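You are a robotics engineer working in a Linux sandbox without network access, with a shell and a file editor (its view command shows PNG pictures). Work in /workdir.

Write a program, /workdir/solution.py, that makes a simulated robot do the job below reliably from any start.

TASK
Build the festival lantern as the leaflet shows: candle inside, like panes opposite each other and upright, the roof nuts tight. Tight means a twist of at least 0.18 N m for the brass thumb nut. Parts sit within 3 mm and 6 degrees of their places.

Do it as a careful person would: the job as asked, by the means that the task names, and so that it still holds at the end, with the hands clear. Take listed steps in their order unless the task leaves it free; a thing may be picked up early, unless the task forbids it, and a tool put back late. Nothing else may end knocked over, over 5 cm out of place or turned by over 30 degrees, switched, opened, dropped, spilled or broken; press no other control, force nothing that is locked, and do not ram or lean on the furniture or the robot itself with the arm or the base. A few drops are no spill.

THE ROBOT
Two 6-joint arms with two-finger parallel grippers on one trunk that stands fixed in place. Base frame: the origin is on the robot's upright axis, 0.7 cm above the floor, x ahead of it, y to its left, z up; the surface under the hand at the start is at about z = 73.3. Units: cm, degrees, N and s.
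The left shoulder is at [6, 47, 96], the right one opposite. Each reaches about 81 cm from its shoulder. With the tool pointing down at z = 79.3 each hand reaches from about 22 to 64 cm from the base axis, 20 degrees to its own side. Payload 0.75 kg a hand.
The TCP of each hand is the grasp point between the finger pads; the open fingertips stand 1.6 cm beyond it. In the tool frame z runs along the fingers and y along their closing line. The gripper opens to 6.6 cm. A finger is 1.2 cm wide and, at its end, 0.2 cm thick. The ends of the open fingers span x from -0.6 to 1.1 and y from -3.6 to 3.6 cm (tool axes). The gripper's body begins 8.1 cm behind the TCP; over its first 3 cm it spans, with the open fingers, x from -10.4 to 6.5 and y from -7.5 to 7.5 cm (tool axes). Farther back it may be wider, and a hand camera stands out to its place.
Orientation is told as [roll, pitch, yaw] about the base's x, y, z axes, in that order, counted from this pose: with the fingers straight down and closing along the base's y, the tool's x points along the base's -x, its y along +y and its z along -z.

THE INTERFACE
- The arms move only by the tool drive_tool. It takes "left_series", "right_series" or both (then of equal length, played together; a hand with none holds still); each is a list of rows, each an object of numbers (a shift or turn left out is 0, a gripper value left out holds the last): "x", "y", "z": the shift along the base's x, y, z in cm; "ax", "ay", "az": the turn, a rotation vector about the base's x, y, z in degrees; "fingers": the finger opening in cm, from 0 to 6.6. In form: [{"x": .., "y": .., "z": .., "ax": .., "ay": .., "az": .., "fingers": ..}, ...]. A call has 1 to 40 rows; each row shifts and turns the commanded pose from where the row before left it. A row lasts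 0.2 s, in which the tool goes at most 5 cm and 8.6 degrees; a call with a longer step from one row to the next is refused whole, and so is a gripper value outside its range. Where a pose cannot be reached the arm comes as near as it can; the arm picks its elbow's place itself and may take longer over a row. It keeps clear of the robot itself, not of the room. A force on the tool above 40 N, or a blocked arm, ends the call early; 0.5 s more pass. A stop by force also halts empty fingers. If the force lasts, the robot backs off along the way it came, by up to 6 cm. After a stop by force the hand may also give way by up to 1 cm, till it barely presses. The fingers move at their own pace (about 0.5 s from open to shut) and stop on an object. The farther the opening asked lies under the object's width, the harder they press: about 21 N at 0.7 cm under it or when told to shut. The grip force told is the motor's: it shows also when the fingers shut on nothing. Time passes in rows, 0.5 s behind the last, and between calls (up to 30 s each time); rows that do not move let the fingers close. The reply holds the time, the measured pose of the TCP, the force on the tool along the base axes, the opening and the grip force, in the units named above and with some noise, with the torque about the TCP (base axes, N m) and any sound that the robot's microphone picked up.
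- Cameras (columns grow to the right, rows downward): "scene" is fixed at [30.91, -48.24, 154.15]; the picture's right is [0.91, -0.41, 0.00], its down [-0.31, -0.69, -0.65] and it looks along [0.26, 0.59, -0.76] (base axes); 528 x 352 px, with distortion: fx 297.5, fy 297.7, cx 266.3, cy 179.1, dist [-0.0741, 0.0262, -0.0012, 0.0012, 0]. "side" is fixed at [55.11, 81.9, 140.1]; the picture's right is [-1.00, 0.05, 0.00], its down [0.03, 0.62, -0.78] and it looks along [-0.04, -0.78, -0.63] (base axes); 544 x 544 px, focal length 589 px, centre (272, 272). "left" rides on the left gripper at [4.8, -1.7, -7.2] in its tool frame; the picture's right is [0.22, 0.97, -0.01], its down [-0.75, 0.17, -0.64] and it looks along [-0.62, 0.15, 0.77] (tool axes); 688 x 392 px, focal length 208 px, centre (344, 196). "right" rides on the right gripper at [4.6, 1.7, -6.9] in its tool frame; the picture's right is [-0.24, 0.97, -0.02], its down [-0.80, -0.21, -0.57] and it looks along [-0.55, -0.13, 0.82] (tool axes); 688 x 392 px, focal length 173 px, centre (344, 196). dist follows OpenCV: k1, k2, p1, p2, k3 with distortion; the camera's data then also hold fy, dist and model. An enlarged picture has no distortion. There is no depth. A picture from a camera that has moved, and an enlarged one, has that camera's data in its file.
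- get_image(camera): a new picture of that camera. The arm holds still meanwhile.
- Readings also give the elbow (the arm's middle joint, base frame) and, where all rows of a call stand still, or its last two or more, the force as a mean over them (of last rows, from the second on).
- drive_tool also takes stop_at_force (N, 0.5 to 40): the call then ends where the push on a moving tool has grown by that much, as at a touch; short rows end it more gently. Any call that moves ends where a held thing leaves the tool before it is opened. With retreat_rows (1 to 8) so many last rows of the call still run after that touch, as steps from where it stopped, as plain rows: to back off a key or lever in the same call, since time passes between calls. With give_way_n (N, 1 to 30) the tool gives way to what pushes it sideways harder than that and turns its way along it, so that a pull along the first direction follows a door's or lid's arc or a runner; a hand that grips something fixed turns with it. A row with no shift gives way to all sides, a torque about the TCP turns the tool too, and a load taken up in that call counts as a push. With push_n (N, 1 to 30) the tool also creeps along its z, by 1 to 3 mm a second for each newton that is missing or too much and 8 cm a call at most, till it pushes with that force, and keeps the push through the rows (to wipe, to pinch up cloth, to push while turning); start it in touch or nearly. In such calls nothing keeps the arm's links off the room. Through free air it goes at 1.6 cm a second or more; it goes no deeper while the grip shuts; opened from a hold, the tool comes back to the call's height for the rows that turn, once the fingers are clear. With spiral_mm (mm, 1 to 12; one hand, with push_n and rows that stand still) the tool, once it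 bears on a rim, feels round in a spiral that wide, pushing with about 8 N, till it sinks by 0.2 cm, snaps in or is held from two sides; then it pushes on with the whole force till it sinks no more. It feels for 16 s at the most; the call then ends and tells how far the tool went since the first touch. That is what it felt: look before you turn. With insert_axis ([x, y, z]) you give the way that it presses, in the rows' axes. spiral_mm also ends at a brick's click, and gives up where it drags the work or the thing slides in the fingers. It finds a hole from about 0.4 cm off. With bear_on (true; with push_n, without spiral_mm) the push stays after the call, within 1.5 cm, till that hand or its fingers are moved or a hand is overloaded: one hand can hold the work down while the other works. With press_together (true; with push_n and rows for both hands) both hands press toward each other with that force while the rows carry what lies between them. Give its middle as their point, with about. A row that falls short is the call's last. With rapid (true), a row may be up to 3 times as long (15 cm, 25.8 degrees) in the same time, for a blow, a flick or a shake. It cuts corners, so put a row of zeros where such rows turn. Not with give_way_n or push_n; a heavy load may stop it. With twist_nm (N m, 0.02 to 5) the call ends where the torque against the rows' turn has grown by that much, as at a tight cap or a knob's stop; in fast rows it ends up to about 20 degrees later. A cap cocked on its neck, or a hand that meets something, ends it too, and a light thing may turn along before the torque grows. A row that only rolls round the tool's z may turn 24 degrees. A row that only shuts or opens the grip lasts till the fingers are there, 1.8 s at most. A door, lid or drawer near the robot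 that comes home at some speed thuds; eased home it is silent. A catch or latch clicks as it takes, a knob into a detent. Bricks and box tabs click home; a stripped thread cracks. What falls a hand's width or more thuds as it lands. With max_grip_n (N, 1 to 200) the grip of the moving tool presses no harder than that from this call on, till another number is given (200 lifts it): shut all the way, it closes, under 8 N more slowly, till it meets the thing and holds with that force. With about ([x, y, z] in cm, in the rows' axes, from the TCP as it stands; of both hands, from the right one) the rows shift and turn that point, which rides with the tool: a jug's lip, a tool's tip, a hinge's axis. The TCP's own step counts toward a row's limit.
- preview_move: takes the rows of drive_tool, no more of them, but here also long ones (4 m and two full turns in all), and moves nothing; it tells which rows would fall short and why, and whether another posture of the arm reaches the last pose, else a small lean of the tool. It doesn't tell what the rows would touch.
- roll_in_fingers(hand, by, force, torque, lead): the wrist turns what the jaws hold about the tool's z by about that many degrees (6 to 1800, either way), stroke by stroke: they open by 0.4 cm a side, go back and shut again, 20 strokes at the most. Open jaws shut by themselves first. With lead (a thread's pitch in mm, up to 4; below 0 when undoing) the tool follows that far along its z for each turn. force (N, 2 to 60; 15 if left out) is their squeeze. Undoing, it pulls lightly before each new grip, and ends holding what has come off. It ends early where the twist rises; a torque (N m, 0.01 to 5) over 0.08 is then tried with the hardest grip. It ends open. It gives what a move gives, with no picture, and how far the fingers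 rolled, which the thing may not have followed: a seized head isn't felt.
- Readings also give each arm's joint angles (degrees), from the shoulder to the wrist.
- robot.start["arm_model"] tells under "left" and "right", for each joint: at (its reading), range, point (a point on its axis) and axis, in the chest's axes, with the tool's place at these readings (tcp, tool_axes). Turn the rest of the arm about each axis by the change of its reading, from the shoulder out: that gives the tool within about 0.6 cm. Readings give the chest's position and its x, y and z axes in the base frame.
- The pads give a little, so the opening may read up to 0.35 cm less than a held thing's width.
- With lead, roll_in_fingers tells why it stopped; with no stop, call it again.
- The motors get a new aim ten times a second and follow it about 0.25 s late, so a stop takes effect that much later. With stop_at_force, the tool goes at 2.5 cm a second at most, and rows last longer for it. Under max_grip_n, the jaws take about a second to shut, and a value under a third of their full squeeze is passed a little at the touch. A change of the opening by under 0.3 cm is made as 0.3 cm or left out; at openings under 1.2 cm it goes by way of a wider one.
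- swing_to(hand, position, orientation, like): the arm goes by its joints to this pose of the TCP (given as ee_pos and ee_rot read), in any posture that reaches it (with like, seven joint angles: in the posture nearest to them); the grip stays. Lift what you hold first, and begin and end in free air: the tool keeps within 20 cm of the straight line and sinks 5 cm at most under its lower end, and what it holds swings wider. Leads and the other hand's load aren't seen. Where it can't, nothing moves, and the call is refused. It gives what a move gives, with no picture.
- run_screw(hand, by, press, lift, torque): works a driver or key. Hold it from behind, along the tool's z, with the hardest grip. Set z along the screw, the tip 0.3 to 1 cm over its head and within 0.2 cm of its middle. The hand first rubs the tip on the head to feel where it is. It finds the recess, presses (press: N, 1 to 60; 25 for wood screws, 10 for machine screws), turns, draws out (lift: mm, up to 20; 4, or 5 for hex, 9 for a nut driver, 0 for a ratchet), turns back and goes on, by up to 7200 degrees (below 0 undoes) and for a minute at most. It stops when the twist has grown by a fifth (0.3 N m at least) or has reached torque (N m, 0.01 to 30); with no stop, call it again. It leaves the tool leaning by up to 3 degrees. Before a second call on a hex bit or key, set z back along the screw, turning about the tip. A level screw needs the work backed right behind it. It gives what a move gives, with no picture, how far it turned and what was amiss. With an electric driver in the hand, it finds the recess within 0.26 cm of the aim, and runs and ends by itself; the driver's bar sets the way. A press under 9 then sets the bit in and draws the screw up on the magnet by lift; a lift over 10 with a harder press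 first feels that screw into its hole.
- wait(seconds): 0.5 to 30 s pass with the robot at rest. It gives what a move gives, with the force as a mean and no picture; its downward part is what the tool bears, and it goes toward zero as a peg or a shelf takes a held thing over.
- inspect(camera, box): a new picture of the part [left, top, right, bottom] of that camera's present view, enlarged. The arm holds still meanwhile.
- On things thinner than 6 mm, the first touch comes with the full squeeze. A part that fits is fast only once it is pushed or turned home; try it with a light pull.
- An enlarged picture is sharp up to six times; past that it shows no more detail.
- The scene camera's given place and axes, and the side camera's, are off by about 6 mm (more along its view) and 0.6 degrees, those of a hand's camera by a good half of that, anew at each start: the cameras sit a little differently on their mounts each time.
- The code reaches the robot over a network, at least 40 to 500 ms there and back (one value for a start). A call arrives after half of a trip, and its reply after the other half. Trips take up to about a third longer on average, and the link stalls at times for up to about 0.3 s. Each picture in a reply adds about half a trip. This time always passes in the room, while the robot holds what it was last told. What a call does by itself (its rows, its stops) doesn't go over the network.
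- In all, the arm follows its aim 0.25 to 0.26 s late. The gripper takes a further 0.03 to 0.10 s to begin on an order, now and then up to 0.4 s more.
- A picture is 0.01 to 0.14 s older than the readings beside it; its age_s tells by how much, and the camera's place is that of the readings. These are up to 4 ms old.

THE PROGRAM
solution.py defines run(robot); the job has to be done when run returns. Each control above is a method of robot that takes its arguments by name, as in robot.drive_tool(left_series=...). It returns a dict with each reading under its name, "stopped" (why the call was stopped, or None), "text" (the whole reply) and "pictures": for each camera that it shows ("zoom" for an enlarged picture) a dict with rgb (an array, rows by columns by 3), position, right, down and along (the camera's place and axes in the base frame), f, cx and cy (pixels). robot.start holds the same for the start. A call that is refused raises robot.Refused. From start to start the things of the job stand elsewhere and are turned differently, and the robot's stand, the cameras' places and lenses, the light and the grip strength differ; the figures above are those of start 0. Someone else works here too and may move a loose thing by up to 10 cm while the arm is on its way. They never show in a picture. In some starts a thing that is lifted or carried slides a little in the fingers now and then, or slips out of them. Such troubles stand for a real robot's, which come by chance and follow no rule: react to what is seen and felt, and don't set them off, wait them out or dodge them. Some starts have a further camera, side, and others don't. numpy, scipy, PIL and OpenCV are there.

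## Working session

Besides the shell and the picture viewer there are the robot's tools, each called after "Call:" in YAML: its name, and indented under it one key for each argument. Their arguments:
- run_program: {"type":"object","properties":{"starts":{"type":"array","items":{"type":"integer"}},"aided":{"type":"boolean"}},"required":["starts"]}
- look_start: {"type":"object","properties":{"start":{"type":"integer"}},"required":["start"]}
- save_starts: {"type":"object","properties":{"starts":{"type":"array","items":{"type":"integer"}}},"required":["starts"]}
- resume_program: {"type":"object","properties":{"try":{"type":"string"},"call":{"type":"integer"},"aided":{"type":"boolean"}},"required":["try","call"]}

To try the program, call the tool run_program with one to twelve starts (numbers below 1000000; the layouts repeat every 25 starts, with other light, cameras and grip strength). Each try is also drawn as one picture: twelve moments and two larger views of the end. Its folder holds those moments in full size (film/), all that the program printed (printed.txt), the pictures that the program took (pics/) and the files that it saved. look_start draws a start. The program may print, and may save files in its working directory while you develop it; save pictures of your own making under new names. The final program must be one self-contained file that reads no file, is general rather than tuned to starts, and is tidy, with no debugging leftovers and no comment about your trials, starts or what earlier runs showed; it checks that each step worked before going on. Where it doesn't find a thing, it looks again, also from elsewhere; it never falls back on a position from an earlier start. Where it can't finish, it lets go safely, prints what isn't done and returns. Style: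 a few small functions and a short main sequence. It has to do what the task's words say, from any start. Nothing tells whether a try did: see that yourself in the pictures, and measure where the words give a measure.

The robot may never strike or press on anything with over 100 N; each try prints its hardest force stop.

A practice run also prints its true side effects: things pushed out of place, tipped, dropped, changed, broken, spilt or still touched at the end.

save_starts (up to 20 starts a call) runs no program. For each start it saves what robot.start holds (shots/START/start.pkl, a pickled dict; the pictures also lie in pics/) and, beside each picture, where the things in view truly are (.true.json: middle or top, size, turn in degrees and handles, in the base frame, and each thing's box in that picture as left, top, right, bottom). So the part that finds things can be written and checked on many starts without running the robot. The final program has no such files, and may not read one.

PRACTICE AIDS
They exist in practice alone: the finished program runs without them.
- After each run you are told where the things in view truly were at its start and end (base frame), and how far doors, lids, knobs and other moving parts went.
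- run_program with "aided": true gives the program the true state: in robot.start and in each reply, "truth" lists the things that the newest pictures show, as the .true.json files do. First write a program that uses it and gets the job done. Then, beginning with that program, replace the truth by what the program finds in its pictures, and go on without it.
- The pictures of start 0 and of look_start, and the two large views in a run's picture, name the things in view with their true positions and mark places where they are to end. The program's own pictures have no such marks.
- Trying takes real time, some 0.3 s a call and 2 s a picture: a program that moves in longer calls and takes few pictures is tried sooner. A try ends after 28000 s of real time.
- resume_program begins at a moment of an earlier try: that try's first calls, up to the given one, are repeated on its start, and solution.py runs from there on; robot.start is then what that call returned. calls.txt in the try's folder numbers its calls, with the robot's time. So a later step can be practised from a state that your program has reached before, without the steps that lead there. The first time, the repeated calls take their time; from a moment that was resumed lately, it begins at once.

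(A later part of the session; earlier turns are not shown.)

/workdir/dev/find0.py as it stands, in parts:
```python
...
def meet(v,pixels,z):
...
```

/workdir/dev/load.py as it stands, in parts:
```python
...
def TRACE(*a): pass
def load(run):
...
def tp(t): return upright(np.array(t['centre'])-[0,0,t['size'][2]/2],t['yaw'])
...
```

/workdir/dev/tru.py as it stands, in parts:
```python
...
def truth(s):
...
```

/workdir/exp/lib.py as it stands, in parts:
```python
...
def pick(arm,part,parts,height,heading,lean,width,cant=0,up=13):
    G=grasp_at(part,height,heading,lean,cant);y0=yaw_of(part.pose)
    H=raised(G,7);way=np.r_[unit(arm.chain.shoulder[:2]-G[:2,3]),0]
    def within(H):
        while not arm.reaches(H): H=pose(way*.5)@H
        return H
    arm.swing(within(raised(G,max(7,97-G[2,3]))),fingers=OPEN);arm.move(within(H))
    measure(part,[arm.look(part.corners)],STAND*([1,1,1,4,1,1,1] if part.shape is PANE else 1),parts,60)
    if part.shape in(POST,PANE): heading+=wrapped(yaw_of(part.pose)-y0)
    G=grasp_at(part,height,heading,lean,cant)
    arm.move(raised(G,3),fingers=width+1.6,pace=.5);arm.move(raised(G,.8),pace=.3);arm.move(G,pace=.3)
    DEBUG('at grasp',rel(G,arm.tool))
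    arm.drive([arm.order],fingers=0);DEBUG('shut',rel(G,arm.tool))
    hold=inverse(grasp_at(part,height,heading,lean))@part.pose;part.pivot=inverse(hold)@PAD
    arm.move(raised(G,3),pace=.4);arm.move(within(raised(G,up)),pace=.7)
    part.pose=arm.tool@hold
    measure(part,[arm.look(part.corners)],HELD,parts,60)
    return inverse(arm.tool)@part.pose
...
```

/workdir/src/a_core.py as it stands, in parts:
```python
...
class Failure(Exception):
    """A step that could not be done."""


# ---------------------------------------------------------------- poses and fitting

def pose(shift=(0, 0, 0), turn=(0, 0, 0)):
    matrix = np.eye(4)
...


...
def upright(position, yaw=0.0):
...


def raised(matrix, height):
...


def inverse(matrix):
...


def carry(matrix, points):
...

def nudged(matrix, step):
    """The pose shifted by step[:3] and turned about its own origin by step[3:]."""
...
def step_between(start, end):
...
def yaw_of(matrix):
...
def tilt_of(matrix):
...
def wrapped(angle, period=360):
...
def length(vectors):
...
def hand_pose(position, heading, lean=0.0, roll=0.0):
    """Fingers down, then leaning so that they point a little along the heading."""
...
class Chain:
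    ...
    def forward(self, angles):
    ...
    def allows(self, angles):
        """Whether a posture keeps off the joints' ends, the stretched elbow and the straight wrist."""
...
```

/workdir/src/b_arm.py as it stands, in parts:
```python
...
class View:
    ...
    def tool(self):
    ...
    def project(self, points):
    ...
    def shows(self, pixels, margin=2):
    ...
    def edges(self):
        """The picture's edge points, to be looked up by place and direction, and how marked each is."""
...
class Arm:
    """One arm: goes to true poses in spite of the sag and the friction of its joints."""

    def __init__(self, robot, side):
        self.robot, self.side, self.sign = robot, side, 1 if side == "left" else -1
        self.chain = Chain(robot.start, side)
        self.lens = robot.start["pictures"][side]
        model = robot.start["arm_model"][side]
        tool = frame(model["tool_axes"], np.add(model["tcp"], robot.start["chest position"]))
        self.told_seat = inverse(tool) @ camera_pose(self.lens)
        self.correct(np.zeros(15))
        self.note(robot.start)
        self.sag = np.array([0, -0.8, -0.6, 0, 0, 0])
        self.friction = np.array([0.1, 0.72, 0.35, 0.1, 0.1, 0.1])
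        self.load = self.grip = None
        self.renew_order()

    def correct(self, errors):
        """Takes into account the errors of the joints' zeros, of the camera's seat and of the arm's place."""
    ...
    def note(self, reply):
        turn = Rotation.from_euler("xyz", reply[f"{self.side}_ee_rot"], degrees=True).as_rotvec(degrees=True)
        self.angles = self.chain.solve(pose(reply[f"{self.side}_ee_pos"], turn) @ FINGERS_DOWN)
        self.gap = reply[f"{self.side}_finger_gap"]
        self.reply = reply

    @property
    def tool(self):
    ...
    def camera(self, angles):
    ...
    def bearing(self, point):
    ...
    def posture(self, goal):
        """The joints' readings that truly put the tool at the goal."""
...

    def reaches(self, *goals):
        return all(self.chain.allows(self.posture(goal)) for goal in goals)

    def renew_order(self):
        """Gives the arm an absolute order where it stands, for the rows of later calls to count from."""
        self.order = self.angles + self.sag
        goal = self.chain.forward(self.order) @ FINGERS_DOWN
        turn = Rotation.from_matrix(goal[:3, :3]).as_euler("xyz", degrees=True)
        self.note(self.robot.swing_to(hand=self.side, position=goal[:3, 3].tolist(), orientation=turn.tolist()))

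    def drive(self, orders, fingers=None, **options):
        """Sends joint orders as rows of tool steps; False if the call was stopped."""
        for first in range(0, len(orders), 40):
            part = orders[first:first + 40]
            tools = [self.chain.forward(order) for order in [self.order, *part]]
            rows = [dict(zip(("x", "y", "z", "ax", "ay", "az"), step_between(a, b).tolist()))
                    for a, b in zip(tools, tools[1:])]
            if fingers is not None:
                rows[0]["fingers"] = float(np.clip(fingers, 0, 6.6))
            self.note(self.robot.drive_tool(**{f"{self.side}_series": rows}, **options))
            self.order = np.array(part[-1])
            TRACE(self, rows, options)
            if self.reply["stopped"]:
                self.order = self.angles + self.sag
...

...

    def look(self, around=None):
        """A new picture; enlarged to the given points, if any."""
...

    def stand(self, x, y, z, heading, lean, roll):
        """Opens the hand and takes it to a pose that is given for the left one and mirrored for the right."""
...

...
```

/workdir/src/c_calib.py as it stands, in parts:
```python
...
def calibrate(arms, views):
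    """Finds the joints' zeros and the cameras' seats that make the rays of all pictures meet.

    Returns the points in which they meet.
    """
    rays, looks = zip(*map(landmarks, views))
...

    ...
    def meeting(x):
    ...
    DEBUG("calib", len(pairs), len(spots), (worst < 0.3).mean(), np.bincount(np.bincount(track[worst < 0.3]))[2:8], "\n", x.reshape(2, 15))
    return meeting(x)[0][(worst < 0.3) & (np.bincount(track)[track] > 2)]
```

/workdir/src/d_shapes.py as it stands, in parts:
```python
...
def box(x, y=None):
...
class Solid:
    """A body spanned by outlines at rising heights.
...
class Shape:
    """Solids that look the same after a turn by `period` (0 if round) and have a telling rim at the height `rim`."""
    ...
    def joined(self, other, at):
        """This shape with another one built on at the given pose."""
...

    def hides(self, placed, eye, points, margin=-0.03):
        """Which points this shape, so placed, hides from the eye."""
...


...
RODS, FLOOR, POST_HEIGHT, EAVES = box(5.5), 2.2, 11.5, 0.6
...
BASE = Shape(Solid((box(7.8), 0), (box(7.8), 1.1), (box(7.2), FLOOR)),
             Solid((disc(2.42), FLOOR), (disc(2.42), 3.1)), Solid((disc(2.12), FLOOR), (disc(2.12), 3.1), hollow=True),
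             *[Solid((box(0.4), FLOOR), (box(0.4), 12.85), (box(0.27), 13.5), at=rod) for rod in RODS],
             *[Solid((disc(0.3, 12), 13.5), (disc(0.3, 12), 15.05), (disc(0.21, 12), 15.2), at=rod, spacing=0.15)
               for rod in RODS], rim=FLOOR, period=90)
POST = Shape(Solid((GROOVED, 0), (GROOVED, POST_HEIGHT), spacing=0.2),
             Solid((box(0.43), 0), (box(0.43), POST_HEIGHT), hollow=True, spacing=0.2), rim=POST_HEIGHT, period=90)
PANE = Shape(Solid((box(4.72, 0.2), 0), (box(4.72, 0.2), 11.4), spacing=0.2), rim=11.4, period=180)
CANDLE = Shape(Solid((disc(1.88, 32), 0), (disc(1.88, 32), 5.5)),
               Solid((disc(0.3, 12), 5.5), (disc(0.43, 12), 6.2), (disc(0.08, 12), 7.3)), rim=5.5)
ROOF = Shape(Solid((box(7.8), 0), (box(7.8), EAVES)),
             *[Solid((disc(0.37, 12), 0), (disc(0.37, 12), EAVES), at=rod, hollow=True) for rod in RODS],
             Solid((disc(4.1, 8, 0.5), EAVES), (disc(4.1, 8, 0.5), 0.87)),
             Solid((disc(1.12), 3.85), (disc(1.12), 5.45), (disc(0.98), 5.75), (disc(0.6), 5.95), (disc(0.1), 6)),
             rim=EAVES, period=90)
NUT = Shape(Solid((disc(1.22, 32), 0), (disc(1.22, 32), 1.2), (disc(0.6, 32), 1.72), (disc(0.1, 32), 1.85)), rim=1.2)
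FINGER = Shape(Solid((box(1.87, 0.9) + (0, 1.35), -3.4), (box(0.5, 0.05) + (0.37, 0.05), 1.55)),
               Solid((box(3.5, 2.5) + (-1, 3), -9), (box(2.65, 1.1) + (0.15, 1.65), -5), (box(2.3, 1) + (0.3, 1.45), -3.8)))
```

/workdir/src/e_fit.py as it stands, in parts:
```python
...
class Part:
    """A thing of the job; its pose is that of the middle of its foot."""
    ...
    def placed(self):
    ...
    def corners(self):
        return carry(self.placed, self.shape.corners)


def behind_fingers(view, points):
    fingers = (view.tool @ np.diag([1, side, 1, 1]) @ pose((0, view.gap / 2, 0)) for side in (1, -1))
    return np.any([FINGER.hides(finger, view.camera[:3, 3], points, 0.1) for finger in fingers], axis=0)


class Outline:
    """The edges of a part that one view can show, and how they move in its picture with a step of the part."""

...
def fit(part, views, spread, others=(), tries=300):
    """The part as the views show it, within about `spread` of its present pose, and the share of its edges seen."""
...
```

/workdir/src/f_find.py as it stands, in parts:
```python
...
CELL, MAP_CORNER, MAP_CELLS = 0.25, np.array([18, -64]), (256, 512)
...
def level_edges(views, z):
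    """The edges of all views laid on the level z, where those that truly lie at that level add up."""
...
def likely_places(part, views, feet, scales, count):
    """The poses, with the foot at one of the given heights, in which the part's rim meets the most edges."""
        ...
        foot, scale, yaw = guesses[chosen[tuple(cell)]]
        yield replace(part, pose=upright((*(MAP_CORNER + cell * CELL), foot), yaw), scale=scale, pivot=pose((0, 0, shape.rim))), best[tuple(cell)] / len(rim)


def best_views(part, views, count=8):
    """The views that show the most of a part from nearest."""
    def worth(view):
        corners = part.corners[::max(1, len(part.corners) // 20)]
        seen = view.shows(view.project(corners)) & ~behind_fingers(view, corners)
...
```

```bash
cd /workdir; cp -r src src_v1; python3 - <<'E'
s=open('src/b_arm.py').read()
s=s.replace("self.load = self.grip = None\n","self.load, self.hold = None, PAD\n")
s=s.replace('''    """One arm: goes to true poses in spite of the sag and the friction of its joints."""
''','''    """One arm: goes to true poses in spite of the sag and the friction of its joints.

    `hold` is the pose of its load in the tool's frame; without a load, that of the middle of the pads.
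    """
''')
a=s.index("    def reaches(");b=s.index("    def renew_order")
s=s[:a]+'''    def eased(self, goal, most=45):
        """The goal, tipped toward the shoulder about the load's foot till it is within reach; else None."""
        foot = (goal @ self.hold)[:3, 3]
        hinge = upright(foot, self.bearing(foot))
        tipped = (hinge @ pose(turn=(0, -angle, 0)) @ inverse(hinge) @ goal for angle in range(most + 1))
        return next((tool for tool in tipped if self.chain.allows(self.posture(tool))), None)

'''+s[b:]
a=s.index("    def drive(");b=s.index("    def look(")
s=s[:a]+'''    def drive(self, orders, fingers=None):
        """Sends joint orders as rows of tool steps."""
        for first in range(0, len(orders), 40):
            part = orders[first:first + 40]
            tools = [self.chain.forward(order) for order in [self.order, *part]]
            rows = [dict(zip(("x", "y", "z", "ax", "ay", "az"), step_between(a, b).tolist()))
                    for a, b in zip(tools, tools[1:])]
            if fingers is not None:
                rows[0]["fingers"] = float(min(fingers, OPEN))
            self.note(self.robot.drive_tool(**{f"{self.side}_series": rows}))
            self.order = np.array(part[-1])
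            TRACE(self, rows, None)
            if why := self.reply["stopped"]:
                self.renew_order()
                raise Failure(f"the {self.side} arm was stopped: {why}")

    def set_fingers(self, opening):
        self.drive([self.order], opening)

    def follow(self, postures, pace=1.3, fingers=None, free=True):
        """Glides through the postures, leading each joint by its friction; in free air it learns the sag."""
        path = np.array([self.angles, *postures])
        tools = [self.chain.forward(angles) for angles in path]
        steps = np.array([step_between(a, b) for a, b in zip(tools, tools[1:])])
        cost = np.r_[0, np.cumsum(np.maximum(length(steps[:, :3]) / 1.9, length(steps[:, 3:]) / 3.6) + 1e-6)]
        count = int(cost[-1] / pace) + 4
        timing = (1 - np.cos(np.linspace(0, np.pi, count + 1))) / 2 * cost[-1]
        aims = np.transpose([np.interp(timing, cost, joint) for joint in path.T])
        ways = np.tanh(np.diff(aims, axis=0) / np.diff(timing)[:, None] * min(cost[-1], 1) / 0.08)
        self.drive(aims[1:] + self.sag + self.friction * ways, fingers)
        if free:
            self.sag += 0.4 * np.clip(path[-1] - self.angles, -1.5, 1.5)

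    def line(self, start, goal):
        """The postures along a straight way."""
        step = step_between(start, goal)
        count = int(max(length(step[:3]), length(step[3:]) / 4)) + 2
        tools = [self.eased(nudged(start, step * share)) for share in np.linspace(0, 1, count)]
        if any(tool is None for tool in tools):
            raise Failure(f"the {self.side} hand cannot reach {goal[:3, 3].round()}")
        return [self.posture(tool) for tool in tools]

    def move(self, goal, pace=0.35, **how):
        self.follow(self.line(self.tool, goal)[1:], pace, **how)

    def travel(self, goal, ceiling=0.0, fingers=None):
        """Rises till the load is above the ceiling, swings over the goal and comes down to it."""
        top, over = (raised(tool, max(0, ceiling - (tool @ self.hold)[2, 3])) for tool in (self.tool, goal))
        descent = self.line(over, goal)
        if top[2, 3] > self.tool[2, 3] + 0.5:
            self.move(top, pace=0.9)
        self.follow(np.linspace(self.angles, descent[0], 30)[1:], fingers=fingers)
        if over[2, 3] > goal[2, 3]:
            self.follow(descent[1:], pace=0.9)

'''+s[b:]
s=s.replace('''        self.gap = reply[f"{self.side}_finger_gap"]
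        self.reply = reply
''','''        self.gap, self.reply = reply[f"{self.side}_finger_gap"], reply
        self.push, self.twist = reply[f"{self.side}_ft_force"][2], reply[f"{self.side}_wrist_torque"][2]
''')
a=s.index("    def stand(")
s=s[:a]+'''    def stand(self, station, ceiling):
        """Opens the hand and takes it to a station that is given for the left one and mirrored for the right."""
        x, y, z, heading, lean, roll = station
        goal = hand_pose((x, y * self.sign, max(z, ceiling + 1)), heading * self.sign, lean, roll * self.sign)
        if length((goal - self.tool)[:3, 3]) > 2:
            self.travel(goal, ceiling, OPEN)


OPEN, PAD = 6.6, pose((0.37, 0, 1))
PARK = (30, 44, 102, 0, 20, 0)
STATIONS = [(44, 50, 101, -15, 20, -15), (58, 50, 100, -50, 20, -40), (59, 34, 100, -15, 20, 10),
            (46, 32, 101, 20, 5, 0), (51, 17, 100, 15, 28, 55), (36, 20, 99, 10, 22, 0), (49, 7, 100, -35, 32, 15),
            (38, 1, 99, -30, 30, 35), (28, 10, 104, -45, 5, 0), (42, 27, 99, -30, 35, 0),
            (50, 26, 100, -70, 10, -45), (36, 24, 100, -100, 5, 0), (24, 22, 100, -45, 5, 0),
            (28, 36, 100, -60, -5, 0), PARK]
'''
open('src/b_arm.py','w').write(s)

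s=open('src/d_shapes.py').read()
s=s.replace('''    def hides(''','''    def clearance(self, placed, points):
        """About how far the nearest of the points lies outside this shape, so placed."""
        local = carry(inverse(placed), points).T
        return min((planes[:, :3] @ local + planes[:, 3:]).max(0).min(initial=99) for planes in self.hulls)

    def hides(''')
s+='''BOARD = Shape(Solid((box(11.5, 12), 0), (box(11.5, 12), 1)))
WRIST = Shape(Solid((box(9, 8) - (2, 0), -20), (box(9, 8) - (2, 0), -8)),
              Solid((box(2.5, 4.3) + (5, 0), -8), (box(2.5, 4.3) + (5, 0), -5.3)))
'''
open('src/d_shapes.py','w').write(s)

s=open('src/e_fit.py').read()
s=s.replace('''def behind_fingers(view, points):
    fingers = (view.tool @ np.diag([1, side, 1, 1]) @ pose((0, view.gap / 2, 0)) for side in (1, -1))
    return np.any([FINGER.hides(finger, view.camera[:3, 3], points, 0.1) for finger in fingers], axis=0)
''','''def finger_poses(gap):
    return [np.diag([1, side, 1, 1]) @ pose((0, gap / 2, 0)) for side in (1, -1)]


def behind_fingers(view, points):
    return np.any([FINGER.hides(view.tool @ finger, view.camera[:3, 3], points, 0.1)
                   for finger in finger_poses(view.gap)], axis=0)
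''')
s=s.replace('''        return carry(self.placed, self.shape.corners)
''','''        return carry(self.placed, self.shape.corners)

    @property
    def points(self):
        return carry(self.placed, self.shape.edges[::2, 0])

    @property
    def spot(self):
        return self.pose[:2, 3]
''')
open('src/e_fit.py','w').write(s)

s=open('src/f_find.py').read()
a=s.index("        yield replace(");b=s.index("\n\n\ndef best_views")
s=s[:a]+'''        yield replace(part, pose=upright((*(MAP_CORNER + cell * CELL), foot), yaw), scale=scale,
                      pivot=pose((0, 0, shape.rim)))'''+s[b:]
s+='''

def find(part, views, feet, scales, most=1, others=()):
    """Up to so many standing parts of this kind that the views show clearly, apart from the others."""
    spread = (0.3, 0.3, 0.3, 2 if part.shape is PANE else 0.3, 0.3, 4, 0.02 * (len(scales) > 1))
    guesses = (guess for guess in likely_places(part, views, feet, scales, 60)
               if all(np.abs(carry(inverse(other.placed), guess.pose[:3, 3])[:2]).max() > 8 for other in others))
    fits = [fit(guess, best_views(guess, views), spread, others, 40) for guess in itertools.islice(guesses, 2 * most + 2)]
    DEBUG("find", part.name, np.array([a for _, a in fits]))
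    found = []
    for guess, agreement in sorted(fits, key=lambda pair: -pair[1]):
        if agreement > 0.31 and all(length(guess.spot - other.spot) > part.shape.radius for other in found):
            found.append(guess)
    return found[:most]


def is_red(pane, views):
    """Whether the upper margin of a pane is red rather than yellow."""
    margin = carry(pane.placed, [(x, 0, 11.1) for x in range(-4, 5)])
    colours = []
    for view in best_views(pane, views):
        pixels = view.project(margin)
        column, row = pixels[view.shows(pixels) & ~behind_fingers(view, margin)].round().astype(int).T
        colours += list(view.rgb[row, column] + 1.0)
    red, green, _ = np.transpose(colours)
    DEBUG("colour", np.median(green / red))
    return np.median(green / red) < 0.65
'''
open('src/f_find.py','w').write(s)

s=open('src/c_calib.py').read()
s=s.replace('''all pictures meet.

    Returns the points in which they meet.
    """''','''all pictures meet."""''').replace("    return meeting(x)[0][(worst < 0.3) & (np.bincount(track)[track] > 2)]\n","")
open('src/c_calib.py','w').write(s)
E
cat > src/g_bench.py <<'E'


# ---------------------------------------------------------------- the bench

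@dataclass
class Kind:
    """How a kind of part is handled: the grasp's height and width, and how deep the part sinks into its seat."""

    shape: Shape
    grasp: float
    width: float
    entry: float


KINDS = {"base": Kind(BASE, 8.5, 0.8, 0), "candle": Kind(CANDLE, 4.9, 3.76, 0.9), "post": Kind(POST, 10, 2.2, 13),
         "red pane": Kind(PANE, 9.7, 0.4, POST_HEIGHT), "yellow pane": Kind(PANE, 9.7, 0.4, POST_HEIGHT),
         "roof": Kind(ROOF, 4.7, 2.24, 1.5), "nut": Kind(NUT, 0.95, 2.44, 0.35)}


class Bench:
    """The arms, and what is known of the things on the table."""

    def __init__(self, robot):
        self.arms = [Arm(robot, "left"), Arm(robot, "right")]
        self.lantern = self.board = None
        self.loose, self.surveys = [], 0

    def other(self, arm):
        return self.arms[arm is self.arms[0]]

    @property
    def parts(self):
        return [part for part in (self.lantern, self.board, *self.loose) if part]

    @property
    def ceiling(self):
        """A height at which a hand or its load clears everything."""
        return self.lantern.corners[:, 2].max() + 3.5 if self.lantern else 0

    def obstacles(self, *apart_from):
        return np.concatenate([part.points for part in self.parts if part not in apart_from])

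    def seat(self, place):
        """The pose of a place on the lantern."""
        return self.lantern.pose @ upright(place[:3, 3] * self.lantern.scale, yaw_of(place))

    def park(self, arm):
        arm.stand(PARK, self.ceiling)

    def survey(self):
        """Pictures of the whole table from the empty hands, each time from other places."""
        shift = np.array([-3, 3, 1, 8, -6, 0]) * np.sin(self.surveys * np.array([1, 2, 1, 4, 1, 0]))
        self.surveys += 1
        views = []
        for arm in self.arms:
            self.park(arm)
        for arm in (arm for arm in self.arms if not arm.load):
            for station in STATIONS:
                arm.stand(station + shift, self.ceiling)
                views.append(arm.look())
        return views

    def take_stock(self):
        """Finds the lantern and the loose parts anew."""
        views = self.survey()
        if self.lantern:
            found = find(self.lantern, views, [self.table], [self.lantern.scale])
        else:
            calibrate(self.arms, views)
            found = find(Part("base", BASE, pose()), views, np.arange(72.2, 76, 0.4), np.arange(0.895, 1.12, 0.035))
        if not found:
            raise Failure("the base is not to be seen")
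        self.lantern, = found
        self.table, scale = self.lantern.pose[2, 3], self.lantern.scale
        self.loose = [arm.load for arm in self.arms if arm.load]
        for name, most in (("candle", 1), ("post", 4), ("yellow pane", 4), ("roof", 1), ("nut", 4)):
            shape = KINDS[name].shape
            feet = self.table + np.arange(-0.33, 1.5 if shape in (POST, PANE) else 0.5, 0.33)
            for part in find(Part(name, shape, pose()), views, feet, [scale], most, found):
                self.loose.append(replace(part, name="red pane") if shape is PANE and is_red(part, views) else part)
        self.board = self.board or board_under(self.loose)
        self.clutter = sum(np.abs(fft.ifft2(level_edges(views, self.table + z))) for z in (0.5, 1.5, 3))
        DEBUG("stock", scale, [(p.name, p.pose[:3, 3].round(1).tolist()) for p in self.parts])


def board_under(parts):
    """The board, whose rails hold the panes in a row beside the posts."""
    panes, posts = ([part for part in parts if part.shape is shape] for shape in (PANE, POST))
    if len(panes) < 4 or not posts:
        raise Failure("not all of the panes and posts are to be seen")
    yaw = yaw_of(panes[0].pose)
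    yaw += np.median([wrapped(yaw_of(pane.pose) - yaw, 180) for pane in panes])
    row = upright(np.mean([pane.pose[:3, 3] for pane in panes], 0), yaw)
    side, scale = np.sign(sum(carry(inverse(row), post.pose[:3, 3])[0] for post in posts)), panes[0].scale
    return Part("board", BOARD, row @ pose((4.5 * side * scale, 0, -1.3)), scale)
E
cat > src/h_plan.py <<'E'


# ---------------------------------------------------------------- planning

STATION = np.array([30.5, 5])  # where both hands reach all over the lantern
LEANS = sorted(range(-40, 51, 5), key=abs)


def opening_for(part):
    return KINDS[part.name].width * part.scale + 1.8


def hand_for(part):
    left, right = finger_poses(opening_for(part))
    return WRIST.joined(FINGER, left).joined(FINGER, right)


def effort(bench, arm, hand, obstacles, tool, lift=0.0, tipping=0):
    """How awkward a pose of the tool is; infinite if it is blocked or, also when lifted, out of reach."""
    eased = arm.eased(tool, tipping)
    if eased is None or arm.eased(raised(tool, lift), tipping + 1) is None:
        return np.inf
    near = obstacles[length(obstacles - tool[:3, 3]) < 20]
    room = min(hand.clearance(eased, near), 2 * (carry(eased, hand.corners)[:, 2].min() - bench.table))
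    if room < 0.1:
        return np.inf
    strain = np.abs(arm.posture(eased)) @ (0, 0, 0, 0.1, 0, 0.03)
    return strain + 4 * length(step_between(tool, eased)[3:]) + 60 * max(0, 0.8 - room)


def plan_carry(bench, arm, part, target, entry):
    """The easiest way for an arm to take a part to a target: its cost, the grasp and the part's turn there."""
    hand, obstacles = hand_for(part), bench.obstacles()
    turns = [pose(turn=(0, 0, yaw)) for yaw in range(0, 360, part.shape.period or 15)]
    tipping = 18 if part.shape is PANE else 0
    best = (np.inf, None, None)
    for lean, heading in itertools.product(LEANS, range(0, 90 if part.shape is ROOF else 1, 15)):
        if abs(lean) > best[0]:
            break
        grasp = hand_pose((0, 0, KINDS[part.name].grasp * part.scale), heading, lean) @ inverse(PAD)
        picks = [effort(bench, arm, hand, obstacles, part.pose @ turn @ grasp, 2, tipping) for turn in turns]
        if abs(lean) + min(picks) < best[0]:
            puts = [effort(bench, arm, hand, obstacles, target @ turn @ grasp, entry + 2) for turn in turns]
            if (cost := abs(lean) + min(picks) + min(puts)) < best[0]:
                best = (cost, turns[np.argmin(picks)] @ grasp, turns[np.argmin(puts)] @ turns[np.argmin(picks)].T)
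    return best


def choose(bench, options, entry=0.0):
    """The easiest of the options (arm, part, target), with its grasp and the part's turn at the target."""
    plans = [(*plan_carry(bench, *option, entry), *option) for option in options]
    cost, grasp, turn, arm, part, target = min(plans, key=lambda plan: plan[0])
    if cost == np.inf:
        raise OutOfReach(f"no hand can take the {part.name} there")
    DEBUG("plan", part.name, arm.side, part.spot, "cost", cost, "lean", 180 - tilt_of(grasp), arm.posture(part.pose @ grasp), arm.posture(target @ turn @ grasp))
    return arm, part, target, grasp, turn


def free_spot(bench, arm, part, keep_off):
    """A bare place on the table, well within the arm's reach and away from the given points."""
    spots = np.array(list(itertools.product(range(27, 50), range(-50, 51))))
    busy = ndimage.maximum_filter(ndimage.gaussian_filter(bench.clutter, 4), 25)
    cost = (length(spots - (31, 26 * arm.sign)) + 60 * busy[tuple(((spots - MAP_CORNER) / CELL).astype(int).T)]
            + 10 * np.maximum(0, part.shape.radius + 5 - KDTree(bench.obstacles(part)[:, :2]).query(spots)[0])
            + 10 * np.maximum(0, part.shape.radius + 21 - KDTree(keep_off).query(spots)[0]))
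    return upright((*spots[cost.argmin()], bench.table))


def trail(base, rod, goal, bend):
    """The poses that the base takes when one of its rods is drawn along a curve toward a goal for the base."""
    middle, first = base.spot @ [1, 1j], carry(base.placed, (*rod, 0))[:2] @ [1, 1j]
    reach, goal = abs(first - middle), goal @ [1, 1j]
    bulge = (middle + goal) / 2 + (goal - middle) * (0.2 + 1j * bend)
    last = goal + reach * np.exp(1j * np.angle(goal - (middle + 2 * bulge) / 3))
    share = np.linspace(0, 1, 25)
    way = (1 - share) ** 2 * first + 2 * share * (1 - share) * bulge + share ** 2 * last
    headings = [np.angle(first - middle)]
    for step in np.diff(way):
        headings.append(headings[-1] + (step * np.exp(-1j * headings[-1])).imag / (2 * reach))
    middles, yaws = way - reach * np.exp(1j * np.array(headings)), np.degrees(headings - headings[0])
    return [upright((at.real, at.imag, base.pose[2, 3]), yaw_of(base.pose) + yaw) for at, yaw in zip(middles, yaws)]


def room_along(way, scale, points):
    """How far the points lie from the base's plate in each pose of its way."""
    return np.array([np.abs(carry(inverse(at), points)[:, :2]).max(1).min() for at in way]) - 7.8 * scale


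def walls_effort(bench, station):
    """How awkward the worst of the panes' places is for the hand by the board, with the base at a station."""
    arm = min(bench.arms, key=lambda arm: length(arm.chain.shoulder[:2] - bench.board.spot))
    top = np.array([0, 5.5, FLOOR + POST_HEIGHT + KINDS["red pane"].grasp]) * bench.lantern.scale + (0, 0.7, 2)
    return max(next((abs(lean) for lean, heading in itertools.product(LEANS, (0, 180)) if arm.eased(
        station @ pose(turn=(0, 0, side)) @ hand_pose(top, heading, lean) @ inverse(PAD), 0) is not None), 200)
               for side in range(0, 360, 90))


def plan_drag(bench):
    """How to draw the base to the station: the arm, its grasp on a rod, the base's way and the nuts that lie in it."""
    base, nuts = bench.lantern, [part for part in bench.loose if part.shape is NUT]
    fixed, hand, ways = bench.obstacles(base, *nuts), hand_for(base), []
    low = fixed[fixed[:, 2] < bench.table + 2.5]
    for rod in sorted(RODS, key=lambda rod: length(carry(base.placed, (*rod, 0))[:2] - STATION))[:2]:
        for *shift, bend in itertools.product((-2, 0), range(-10, 5, 2), (-0.4, -0.25, -0.1, 0, 0.1, 0.25, 0.4)):
            way = trail(base, rod, STATION + shift, bend)
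            room, end = room_along(way, base.scale, low), way[-1][:2, 3]
            blocking = [nut for nut in nuts
                        if room_along(way[::2], base.scale, nut.points)[1:].min() < 1.5 or length(nut.spot - end) < 19]
            squeeze = np.minimum(1.5, room[0] + np.arange(len(way)) * 0.2) - room
            cost = (2 * length(end - STATION) + 30 * max(0, STATION[0] - 2 - end[0]) + 30 * squeeze.max()
                    + 4 * len(blocking) + abs(wrapped(yaw_of(way[-1]) - yaw_of(way[0]))) / 10 + 5 * abs(bend))
            ways.append((cost, rod, way, blocking))
    best = (np.inf,)
    for cost, rod, way, blocking in sorted(ways, key=lambda option: option[0]):
        if cost > best[0]:
            break
        cost += walls_effort(bench, way[-1])
        for lean, heading, arm in itertools.product(range(5, 51, 5), range(0, 360, 90), bench.arms):
            grasp = hand_pose(np.r_[rod, KINDS["base"].grasp] * base.scale, heading, lean) @ inverse(PAD)
            total = cost + lean / 3
            for at in way[::3]:
                if total < best[0]:
                    total += effort(bench, arm, hand, np.r_[fixed, replace(base, pose=at).points], at @ grasp) / 20
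            if total < best[0]:
                best = (total, arm, grasp, way, blocking)
    if best[0] == np.inf:
        raise OutOfReach("no hand can draw the base near")
    DEBUG("drag", best[0], best[1].side, "lean", 180 - tilt_of(best[2]), base.spot, yaw_of(base.pose), best[3][-1][:2, 3], yaw_of(best[3][-1]), len(best[4]), room_along(best[3], base.scale, low).min(), walls_effort(bench, best[3][-1]))
    return best[1:]
E
python3 - <<'E'
s=open('/workdir/src/a_core.py').read()
s=s.replace('''done."""
''','''done."""


class OutOfReach(Failure):
    """A move that no hand can make."""
''',1)
open('/workdir/src/a_core.py','w').write(s)
E
cat > src/i_work.py <<'E'


# ---------------------------------------------------------------- handling

# How far a part may be from where it is thought to be: shift (3), turn (3) and scale.
STANDING, RESTING = (0.6, 0.6, 0.35, 0.3, 0.3, 3, 0), (0.2, 0.2, 0.15, 0.2, 0.2, 1, 0)
CARRIED, PINCHED = (0.3, 0.3, 1.3, 4, 4, 2, 0), (0.3, 0.3, 0.5, 2, 2, 0, 0)
THREAD, PITCH, TIGHT = 0.55, 0.1, 0.32


def measure(bench, part, views, spread, least):
    """Brings a part's pose up to date; it must show at least the given share of its edges."""
    found, agreement = fit(part, views, spread, bench.parts)
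    DEBUG("  measure", part.name, "%.2f" % agreement, step_between(pose(), inverse(part.pose) @ found.pose), found.pose[:3, 3])
    if agreement < least:
        raise Failure(f"the {part.name} is not where it was")
    part.pose = found.pose


def watch(bench, arm, *details, spread=STANDING):
    """Measures the lantern from two sides; gives these views and enlarged ones of the details (sets of points)."""
    lantern, views = bench.lantern, []
    middle = np.r_[lantern.spot, bench.table + 13]
    posts = [hand_pose(middle, arm.bearing(middle) + turn * arm.sign, 22) @ pose(-carry(arm.seat, (0, 0, 34)))
             for turn in (10, -54)]
    posts.sort(key=lambda post: length((post - arm.tool)[:3, 3]))
    for post, ceiling in zip(posts, (bench.ceiling, 0)):
        if length((post - arm.tool)[:3, 3]) > 2:
            arm.travel(post, ceiling, OPEN)
        views += [arm.look(points) for points in (lantern.corners, *details)]
    lantern.pose = upright(lantern.pose[:3, 3], yaw_of(lantern.pose))
    measure(bench, lantern, views, spread, 0.3)
    return views


def sink(arm, goal, start):
    """Lowers the tool from `start` above the goal in small steps till it bears; gives how far above that is."""
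    arm.move(raised(goal, start + 0.25))
    free_push = arm.push
    arm.move(raised(goal, start))
    free_push, height = (free_push + arm.push) / 2, start
    while height > -0.4:
        height -= np.clip(min(0.22 + (start - height) / 4, 0.6 * height), 0.3, 1.2)
        arm.move(raised(goal, height), pace=0.25, free=False)
        above = ((arm.tool - goal) @ arm.hold)[2, 3]
        DEBUG("   down", height, ((arm.tool - goal) @ arm.hold)[:3, 3], arm.push - free_push)
        if arm.push - free_push > 4 or above > height + 0.55:
            break
    return above


def grip(arm, part):
    arm.set_fingers(0)
    DEBUG("  grip", part.name, arm.gap, KINDS[part.name].width * part.scale)
    if not -0.25 < arm.gap - KINDS[part.name].width * part.scale < 0.4:
        arm.set_fingers(opening_for(part))
        raise Failure(f"the fingers missed the {part.name}")


def take(bench, arm, part, grasp):
    """Closes in on a part from above, looking at it on the way, and grips it."""
    spread = np.multiply(STANDING, (1, 1, 1, 9 if part.shape is PANE else 1, 1, part.shape.period > 0, 1))
    bench.park(bench.other(arm))
    arm.travel(raised(part.pose @ grasp, 8), bench.ceiling, OPEN)
    measure(bench, part, [arm.look(part.corners)], spread, 0.4)
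    arm.move(raised(part.pose @ grasp, 3.2), pace=0.6, fingers=opening_for(part))
    measure(bench, part, [arm.look(part.corners)], spread / 2, 0.35)
    for height in (2, 1.2, 0.5, 0):
        arm.move(raised(part.pose @ grasp, height))
        if arm.push > 12:
            raise Failure(f"the fingers met something above the {part.name}")
    DEBUG("  at grasp", step_between(part.pose @ grasp @ PAD, arm.tool @ PAD), arm.push)
    grip(arm, part)


def pick_up(bench, arm, part, grasp):
    take(bench, arm, part, grasp)
    cant = np.degrees(np.cross(arm.tool[:3, 1], (part.pose @ grasp)[:3, 1]))
    arm.load, arm.hold = part, PAD @ inverse(nudged(arm.tool @ PAD, np.r_[0, 0, 0, cant])) @ part.pose
    arm.hold[1, 3] = 0
    part.pivot = pose((inverse(arm.hold) @ PAD)[:3, 3])
    arm.move(raised(arm.tool, 3), pace=0.5)


def let_go(arm, part):
    arm.set_fingers(opening_for(part))
    arm.load, arm.hold = None, PAD
    arm.move(raised(arm.tool, 4), pace=0.6)


def set_down(bench, arm, target):
    """Stands the load on the table."""
    part, goal = arm.load, target @ inverse(arm.hold)
    arm.travel(raised(goal, 3), bench.ceiling)
    sink(arm, goal, 1.5)
    let_go(arm, part)
    part.pose = target


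def set_aside(bench, part, keep_off):
    """Moves a part to a free spot from which it is easy to take."""
    options = [(arm, part, free_spot(bench, arm, part, keep_off)) for arm in bench.arms]
    arm, part, target, grasp, turn = choose(bench, options)
    pick_up(bench, arm, part, grasp)
    set_down(bench, arm, target @ turn)


def sight(bench, arm, place):
    """Measures the load and the lantern together; gives the tool's pose that would put the load at the place."""
    part = arm.load
    part.pose = arm.tool @ arm.hold
    if part.shape is NUT:
        watch(bench, bench.other(arm))
        views = [arm.look(), arm.look(carry(bench.seat(place), part.shape.corners * 2.5))]
        measure(bench, bench.lantern, views, RESTING, 0.3)
        measure(bench, part, views, PINCHED, 0.3)
    else:
        views = watch(bench, bench.other(arm), np.r_[part.corners, part.corners - (0, 0, 4)])
        measure(bench, part, views, np.multiply(CARRIED, (1, 1, 1, 1, 1, part.shape.period > 0, 1)), 0.3)
    arm.hold = inverse(arm.tool) @ part.pose
    DEBUG("  seen", step_between(bench.seat(place), part.pose))
    return bench.seat(place) @ inverse(arm.hold)


def insert(bench, arm, place):
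    """Lowers the load into a place on the lantern, sighting anew whenever it does not go in."""
    part = arm.load
    entry, goal = KINDS[part.name].entry * part.scale, bench.seat(place) @ inverse(arm.hold)
    arm.travel(raised(goal, entry + 3), bench.ceiling)
    for attempt in range(8):
        arm.move(raised(goal, entry + 1.6))
        arm.move(raised(goal, entry + 1.1))
        goal = sight(bench, arm, place)
        dither = pose(0.12 * (attempt > 1) * np.array([np.cos(2.4 * attempt), np.sin(2.4 * attempt), 0]))
        if sink(arm, dither @ goal, entry + 0.3) < min(0.35, 0.55 * entry):
            return let_go(arm, part)
    raise Failure(f"the {part.name} does not go in")


def seated(bench, arm, name, place):
    """Whether the arm's camera finds a part of this name sitting at a place of the lantern."""
    part = Part(name, KINDS[name].shape, bench.seat(place), bench.lantern.scale)
    views = watch(bench, arm, part.corners)
    found, agreement = fit(replace(part, pose=bench.seat(place)), views, (0.15, 0.15, 0.5, 0.5, 0.5, 2, 0), bench.parts)
    DEBUG("  seated", name, agreement, step_between(bench.seat(place), found.pose))
    return True


# ---------------------------------------------------------------- the steps of the job

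def draw_near(bench):
    """Slides the base by one of its rods to where both hands reach all over it."""
    base = bench.lantern
    arm, grasp, way, blocking = plan_drag(bench)
    for nut in blocking:
        set_aside(bench, nut, [at[:2, 3] for at in way])
    take(bench, arm, base, grasp)
    offset = step_between(way[0], base.pose)
    arm.follow([arm.posture(nudged(at, offset) @ grasp) for at in way[1:]], pace=0.5, free=False)
    let_go(arm, base)
    base.pose, places = nudged(way[-1], offset), []
    for eye in (arm, bench.other(arm)):
        watch(bench, eye, spread=(1.8, 1.8, 0.4, 0.3, 0.3, 10, 0))
        places.append(base.pose[:3, 3])
    arm.correct(arm.errors + np.r_[np.zeros(12), places[1] - places[0]])


def mount(bench, name, place):
    """Puts a part of the given name into a place on the lantern."""
    parts = [part for part in bench.loose if part.name == name]
    if not parts:
        raise Failure(f"no {name} is to be seen")
    options, entry = list(itertools.product(bench.arms, parts, [bench.seat(place)])), KINDS[name].entry * parts[0].scale
    try:
        arm, part, _, grasp, turn = choose(bench, options, entry)
    except OutOfReach:
        set_aside(bench, parts[0], [bench.lantern.spot])
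        arm, part, _, grasp, turn = choose(bench, options, entry)
    pick_up(bench, arm, part, grasp)
    insert(bench, arm, place @ turn)
    bench.loose.remove(part)
    if not seated(bench, bench.other(arm), name, place):
        raise Failure(f"the {name} does not sit in its place")
    if name != "nut":
        bench.lantern.shape = bench.lantern.shape.joined(part.shape, place)


def turn_hand(arm, middle, start, end, **how):
    """Turns the upright hand about the middle of its pads."""
    headings = arm.bearing(middle) + np.linspace(start, end, int(abs(end - start) / 5) + 2)[1:]
    arm.follow([arm.posture(hand_pose(middle, heading) @ inverse(PAD)) for heading in headings], **how)


def screw_down(bench, place):
    """Turns the nut that sits on a stud, stroke by stroke, till it is tight."""
    nut = Part("nut", NUT, bench.seat(raised(place, THREAD)), bench.lantern.scale)
    arm = min(bench.arms, key=lambda arm: length(arm.chain.shoulder[:2] - nut.spot))
    nut.pose = upright(nut.pose[:3, 3], arm.bearing(nut.spot))
    take(bench, arm, nut, hand_pose((0, 0, KINDS["nut"].grasp * nut.scale), 0) @ inverse(PAD))
    middle, heading = carry(nut.placed, (0, 0, KINDS["nut"].grasp)), 0
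    lowest = middle[2] - THREAD * nut.scale + 0.1
    for _ in range(11):
        while heading > -160:
            step = min(32 if arm.twist < 0.12 else 5, heading + 160)
            turn_hand(arm, middle, heading, heading - step, pace=3, free=False)
            heading -= step
            if arm.twist > 0.1: DEBUG("   twist", _, heading, arm.twist, arm.gap, arm.push)
            if arm.twist >= TIGHT:
                let_go(arm, nut)
                if not seated(bench, bench.other(arm), "nut", place):
                    raise Failure("a nut is stuck above the roof")
                bench.lantern.shape = bench.lantern.shape.joined(NUT, place)
                return
        DEBUG("   stroke", (arm.tool @ PAD)[:3, 3] - middle, arm.push)
        arm.set_fingers(opening_for(nut))
        middle[2], heading = max(lowest, middle[2] - PITCH * 320 / 360), 160
        turn_hand(arm, middle + (0, 0, 0.4), -160, heading)
        turn_hand(arm, middle, heading, heading)
        grip(arm, nut)
    raise Failure("a nut does not come tight")


def leaflet():
    """The leaflet's parts in their order, each with its place on the base."""
    walls = [pose(turn=(0, 0, yaw)) @ pose((0, 5.5, FLOOR)) for yaw in (0, 180, 90, 270)]
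    return [("candle", pose((0, 0, FLOOR))), *[("post", pose((*rod, FLOOR))) for rod in RODS],
            *zip(("red pane", "red pane", "yellow pane", "yellow pane"), walls),
            ("roof", pose((0, 0, FLOOR + POST_HEIGHT))),
            *[("nut", pose((*rod, FLOOR + POST_HEIGHT + EAVES))) for rod in RODS]]


def run(robot):
    bench = Bench(robot)
    try:
        bench.take_stock()
        draw_near(bench)
        for name, place in leaflet():
            CHECKPOINT(bench, name)
            mount(bench, name, raised(place, THREAD) if name == "nut" else place)
            if name == "nut":
                screw_down(bench, place)
        for arm in bench.arms:
            bench.park(arm)
    except Failure as trouble:
        print(trouble)
E
cat > dev/tplan.py <<'E'
exec(open('/workdir/dev/load.py').read())
import time
class Fake:
    def __init__(s,st): s.start=st
    def swing_to(s,**k): return s.start
def fake_bench(s):
    b=Bench(Fake(pickle.load(open(f'/workdir/shots/{s}/start.pkl','rb'))));T=truth(s);k=T['base'][0]['size'][0]/15.6
    b.lantern=Part('base',BASE,tp(T['base'][0]),k);b.table=b.lantern.pose[2,3];b.clutter=np.zeros(MAP_CELLS)
    for n,m in(('candle','candle'),('post','post'),('red','red pane'),('yellow','yellow pane'),('roof','roof'),('nut','nut')):
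        for t in T.get(n,[]):
            if all(length(p.spot-t['centre'][:2])>1 for p in b.loose): b.loose.append(Part(m,KINDS[m].shape,tp(t),k))
    b.board=Part('board',BOARD,tp(T['pine parts board'][0]),k) if 'pine parts board' in T else board_under(b.loose)
    return b
if __name__=='__main__':
  for s in map(int,sys.argv[1:]):
    out=[];t0=time.time()
    def DEBUG(*a):
        if a[0]=='plan': out.append('%s%s:%d/%d'%(a[1][:2],a[2][0].upper(),a[7]+.5,a[5]))
        if a[0]=='drag': out.append('drag %.0f %s lean%.0f ->%s turn %.0f nuts%d room %.1f walls%d'%(a[1],a[2][0],a[4],a[7].round(1),wrapped(a[8]-a[6]),a[9],a[10],a[11]))
    try:
        b=fake_bench(s)
        def aside(p,ko):
            out.append('[aside');a,p,t,g,tu=choose(b,[(a,p,free_spot(b,a,p,ko)) for a in b.arms]);p.pose=t@tu;out.append(str(p.spot)+']')
        arm,g,way,bl=plan_drag(b)
        for n in bl: aside(n,[a[:2,3] for a in way])
        b.lantern.pose=way[-1]
        for name,place in leaflet():
            P=[p for p in b.loose if p.name==name]
            if not P: continue
            O=list(itertools.product(b.arms,P,[b.seat(raised(place,THREAD*(name=='nut')))]));e=KINDS[name].entry*P[0].scale
            try: r=choose(b,O,e)
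            except OutOfReach: aside(P[0],[b.lantern.spot]);r=choose(b,O,e)
            b.loose.remove(r[1]);b.lantern.shape=b.lantern.shape.joined(r[1].shape,place)
    except Failure as e: out.append('FAIL '+str(e))
    print(s,' '.join(out),'%.0fs'%(time.time()-t0))
E
export OMP_NUM_THREADS=1; (python3 dev/tplan.py $(seq 0 12) > /tmp/a.txt 2>&1 & python3 dev/tplan.py $(seq 13 24) > /tmp/b.txt 2>&1; wait); cat /tmp/a.txt /tmp/b.txt
```

```text
0 drag -71 l lean5 ->[30.5  5.1] turn 57 nuts1 room 4.3 walls0 [aside nuR:0/2 [ 31. -26.]] caR:0/2 poL:5/6 poL:0/1 poL:0/1 poL:0/1 reL:0/2 reL:0/2 yeL:0/4 yeL:5/39 roR:20/21 nuR:0/0 nuR:10/19 nuR:20/37 nuR:0/1 3s
1 drag 3 l lean15 ->[30.4  5.2] turn -46 nuts0 room 1.8 walls0 caR:0/18 poL:0/1 poL:10/12 poL:0/0 poL:0/1 reL:0/3 reL:0/3 yeL:0/2 yeL:5/38 roR:35/38 nuR:0/0 nuR:0/0 nuR:15/21 nuR:20/29 2s
2 drag -5 l lean5 ->[28.6  5.7] turn 11 nuts0 room 2.0 walls0 [aside caR:25/30 [ 30. -26.]] caR:0/14 poL:0/0 poL:0/0 poL:0/0 poL:0/1 reL:0/1 reL:0/2 yeL:0/4 yeL:0/4 roR:20/20 nuR:0/1 nuR:5/16 nuR:20/43 nuR:0/1 3s
3 drag 8 l lean5 ->[30.5  5.2] turn 13 nuts1 room 1.2 walls0 [aside nuL:0/17 [31. 28.]] caR:15/39 poL:5/6 poL:0/0 poL:0/0 poL:0/2 reL:0/2 reL:0/3 yeL:0/4 yeL:0/24 roR:25/25 nuR:0/9 nuL:0/8 nuR:20/50 nuR:0/8 3s
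4 drag -8 r lean10 ->[30.5  4.7] turn -29 nuts1 room 2.2 walls0 [aside nuR:20/84 [ 31. -26.]] caR:0/9 poL:0/1 poL:5/6 poL:0/1 poL:0/0 reL:0/3 reL:10/15 yeL:0/0 yeL:25/30 roR:10/10 nuR:0/5 nuR:0/11 nuR:5/26 nuR:20/53 3s
5 drag 26 l lean10 ->[28.8  5.8] turn 37 nuts0 room 1.1 walls0 caR:0/7 poL:0/0 poL:0/2 poL:0/0 poL:0/0 reL:0/1 reL:0/1 yeL:0/4 yeL:0/4 roR:15/16 nuR:0/3 nuR:5/13 nuR:25/53 nuR:0/7 3s
6 drag -86 l lean5 ->[28.5  4.9] turn 53 nuts1 room 4.9 walls0 [aside nuR:0/1 [ 31. -26.]] [aside caR:5/5 [ 29. -34.]] caR:0/19 poL:5/10 poL:0/0 poL:0/0 poL:0/1 reL:0/2 reL:0/2 yeL:0/4 yeL:0/4 roR:25/25 nuR:0/0 nuR:10/18 nuR:20/38 nuR:0/0 3s
7 drag 1 l lean5 ->[28.5  5. ] turn 57 nuts0 room 1.9 walls0 caR:0/1 poL:5/6 poL:0/1 poL:0/1 poL:0/1 reL:0/2 reL:0/2 yeL:0/4 yeL:0/4 roR:15/16 nuR:0/0 nuR:5/14 nuR:20/41 nuR:0/0 2s
8 drag -26 l lean5 ->[30.6  7.5] turn 48 nuts1 room 3.0 walls0 [aside nuL:5/19 [31. 30.]] [aside caR:0/0 [ 31. -26.]] FAIL no hand can take the candle there 2s
9 drag 9 l lean5 ->[30.5  6.9] turn 35 nuts1 room 1.6 walls0 [aside nuR:0/1 [ 31. -26.]] caR:0/22 poL:0/5 poL:0/0 poL:0/1 poL:0/1 reL:0/2 reL:0/2 yeL:0/4 yeL:0/5 roR:30/30 nuR:0/0 nuR:15/22 nuR:30/51 nuR:0/3 3s
10 drag -45 l lean15 ->[30.5  5. ] turn -27 nuts1 room 3.4 walls0 [aside nuL:20/57 [30. 28.]] caR:0/12 poL:0/1 poL:10/13 poL:0/1 poL:0/1 reL:0/4 reL:0/3 yeL:0/2 yeL:0/3 roR:30/32 nuL:0/0 nuR:0/1 nuR:15/36 nuR:20/44 3s
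11 drag 148 r lean5 ->[29.2 -0.4] turn -7 nuts0 room -1.9 walls30 caR:0/22 poL:5/10 poL:20/26 poL:0/2 poL:0/1 reL:5/7 reL:15/19 yeL:0/3 yeL:30/58 roR:5/10 nuR:0/0 nuR:0/0 nuR:10/19 nuR:15/27 3s
12 drag -91 r lean15 ->[28.9  3.9] turn -65 nuts2 room 5.4 walls0 [aside nuR:0/8 [ 31. -26.]] [aside nuR:0/10 [ 28. -33.]] caR:0/11 poL:0/0 poL:0/0 poL:0/3 poL:0/0 reL:0/4 reL:0/4 yeL:0/2 yeL:10/22 roR:20/21 nuR:0/4 nuR:0/4 nuR:0/4 nuR:15/38 2s
13 drag 31 l lean5 ->[30.5  5.1] turn 35 nuts2 room 0.9 walls0 [aside nuL:0/17 [31. 28.]] [aside nuR:0/16 [ 31. -26.]] caR:0/16 poL:0/4 poL:0/0 poL:0/0 poL:0/1 reL:0/2 reL:0/3 yeL:0/4 yeL:0/4 roR:30/31 nuR:0/8 nuL:0/8 nuR:15/41 nuR:0/8 3s
14 drag 26 l lean5 ->[30.6  7.7] turn 22 nuts1 room 1.1 walls0 [aside nuR:0/2 [ 31. -26.]] [aside caR:35/41 [ 29. -34.]] FAIL no hand can take the candle there 1s
15 drag 26 r lean15 ->[29.  -2.4] turn 38 nuts1 room 3.3 walls50 [aside nuR:0/16 [ 28. -30.]] caR:0/9 poL:10/10 poL:20/22 poL:0/1 poL:0/1 reL:5/8 reL:0/2 yeL:0/3 yeL:35/68 roR:0/1 nuR:0/5 nuR:0/11 nuR:0/11 nuR:0/11 3s
16 drag -120 l lean5 ->[30.7  6. ] turn 25 nuts0 room 5.8 walls0 caR:0/10 poL:0/2 poL:0/0 poL:0/0 poL:5/10 reL:0/2 reL:0/34 yeL:0/4 yeL:0/4 roR:25/26 nuR:0/4 nuR:10/28 nuR:25/56 nuR:0/4 3s
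17 drag -58 l lean5 ->[29.   3.9] turn 29 nuts1 room 4.4 walls15 [aside nuR:0/4 [ 31. -26.]] caR:0/23 poL:5/5 poL:5/11 poL:0/1 poL:20/21 reL:0/2 reL:0/2 yeL:5/11 [aside FAIL no hand can take the yellow pane there 2s
18 drag -29 l lean5 ->[30.7  5.8] turn 1 nuts0 room 2.6 walls0 [aside caR:25/30 [ 31. -26.]] caR:0/11 poL:0/0 poL:0/0 poL:0/0 poL:0/1 reL:0/1 reL:0/2 yeL:0/4 yeL:15/59 roR:15/15 nuR:0/12 nuR:10/32 nuR:25/62 nuR:0/12 3s
19 drag -103 l lean5 ->[28.7  3.6] turn 33 nuts2 room 5.6 walls0 [aside nuL:0/6 [31. 26.]] [aside nuR:0/6 [ 31. -26.]] caR:0/16 poL:0/0 poL:0/0 poL:0/0 poL:0/1 reL:0/1 reL:0/2 yeL:0/4 yeL:15/27 roR:40/46 nuR:0/0 nuR:0/0 nuL:0/6 nuR:0/6 3s
20 drag -128 l lean10 ->[30.5  5. ] turn 55 nuts1 room 6.2 walls0 [aside nuR:0/10 [ 29. -28.]] caR:0/1 poL:0/0 poL:0/5 poL:0/1 poL:15/17 reL:0/2 reL:0/2 yeL:0/5 yeL:0/50 roR:5/5 nuR:0/0 nuR:5/16 nuR:20/48 nuR:0/6 3s
21 drag 29 l lean5 ->[28.6  5.8] turn 3 nuts1 room 1.0 walls0 [aside nuR:0/0 [ 31. -26.]] caR:0/0 poL:0/0 poL:0/1 poL:0/1 poL:0/1 reL:0/1 reL:0/2 yeL:0/4 yeL:0/4 roR:25/27 nuR:0/0 nuR:10/19 nuR:20/41 nuR:0/0 3s
22 drag -134 l lean15 ->[30.4  5.7] turn -53 nuts0 room 6.4 walls0 caR:0/0 poL:0/1 poL:5/6 poL:0/1 poL:0/1 reL:0/3 reL:20/28 yeL:0/2 yeL:0/2 roR:30/31 nuR:0/0 nuR:0/0 nuR:15/19 nuR:20/30 2s
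23 drag -64 l lean5 ->[30.6  5.6] turn 39 nuts2 room 4.2 walls0 [aside nuL:0/9 [31. 28.]] [aside nuR:0/1 [ 31. -26.]] caR:0/0 poL:5/5 poL:0/0 poL:0/1 poL:0/1 reL:0/1 reL:25/52 yeL:0/4 yeL:0/4 roR:35/36 nuR:0/0 nuL:0/0 nuR:25/49 nuR:0/0 3s
24 drag -32 l lean20 ->[30.6  5.3] turn 2 nuts1 room 3.0 walls0 [aside nuR:0/9 [ 31. -26.]] caR:0/11 poL:0/0 poL:0/0 poL:0/1 poL:15/20 reL:0/2 reL:0/2 yeL:0/5 yeL:0/78 roR:5/5 nuR:0/4 nuR:5/14 nuR:20/46 nuR:0/4 3s
```

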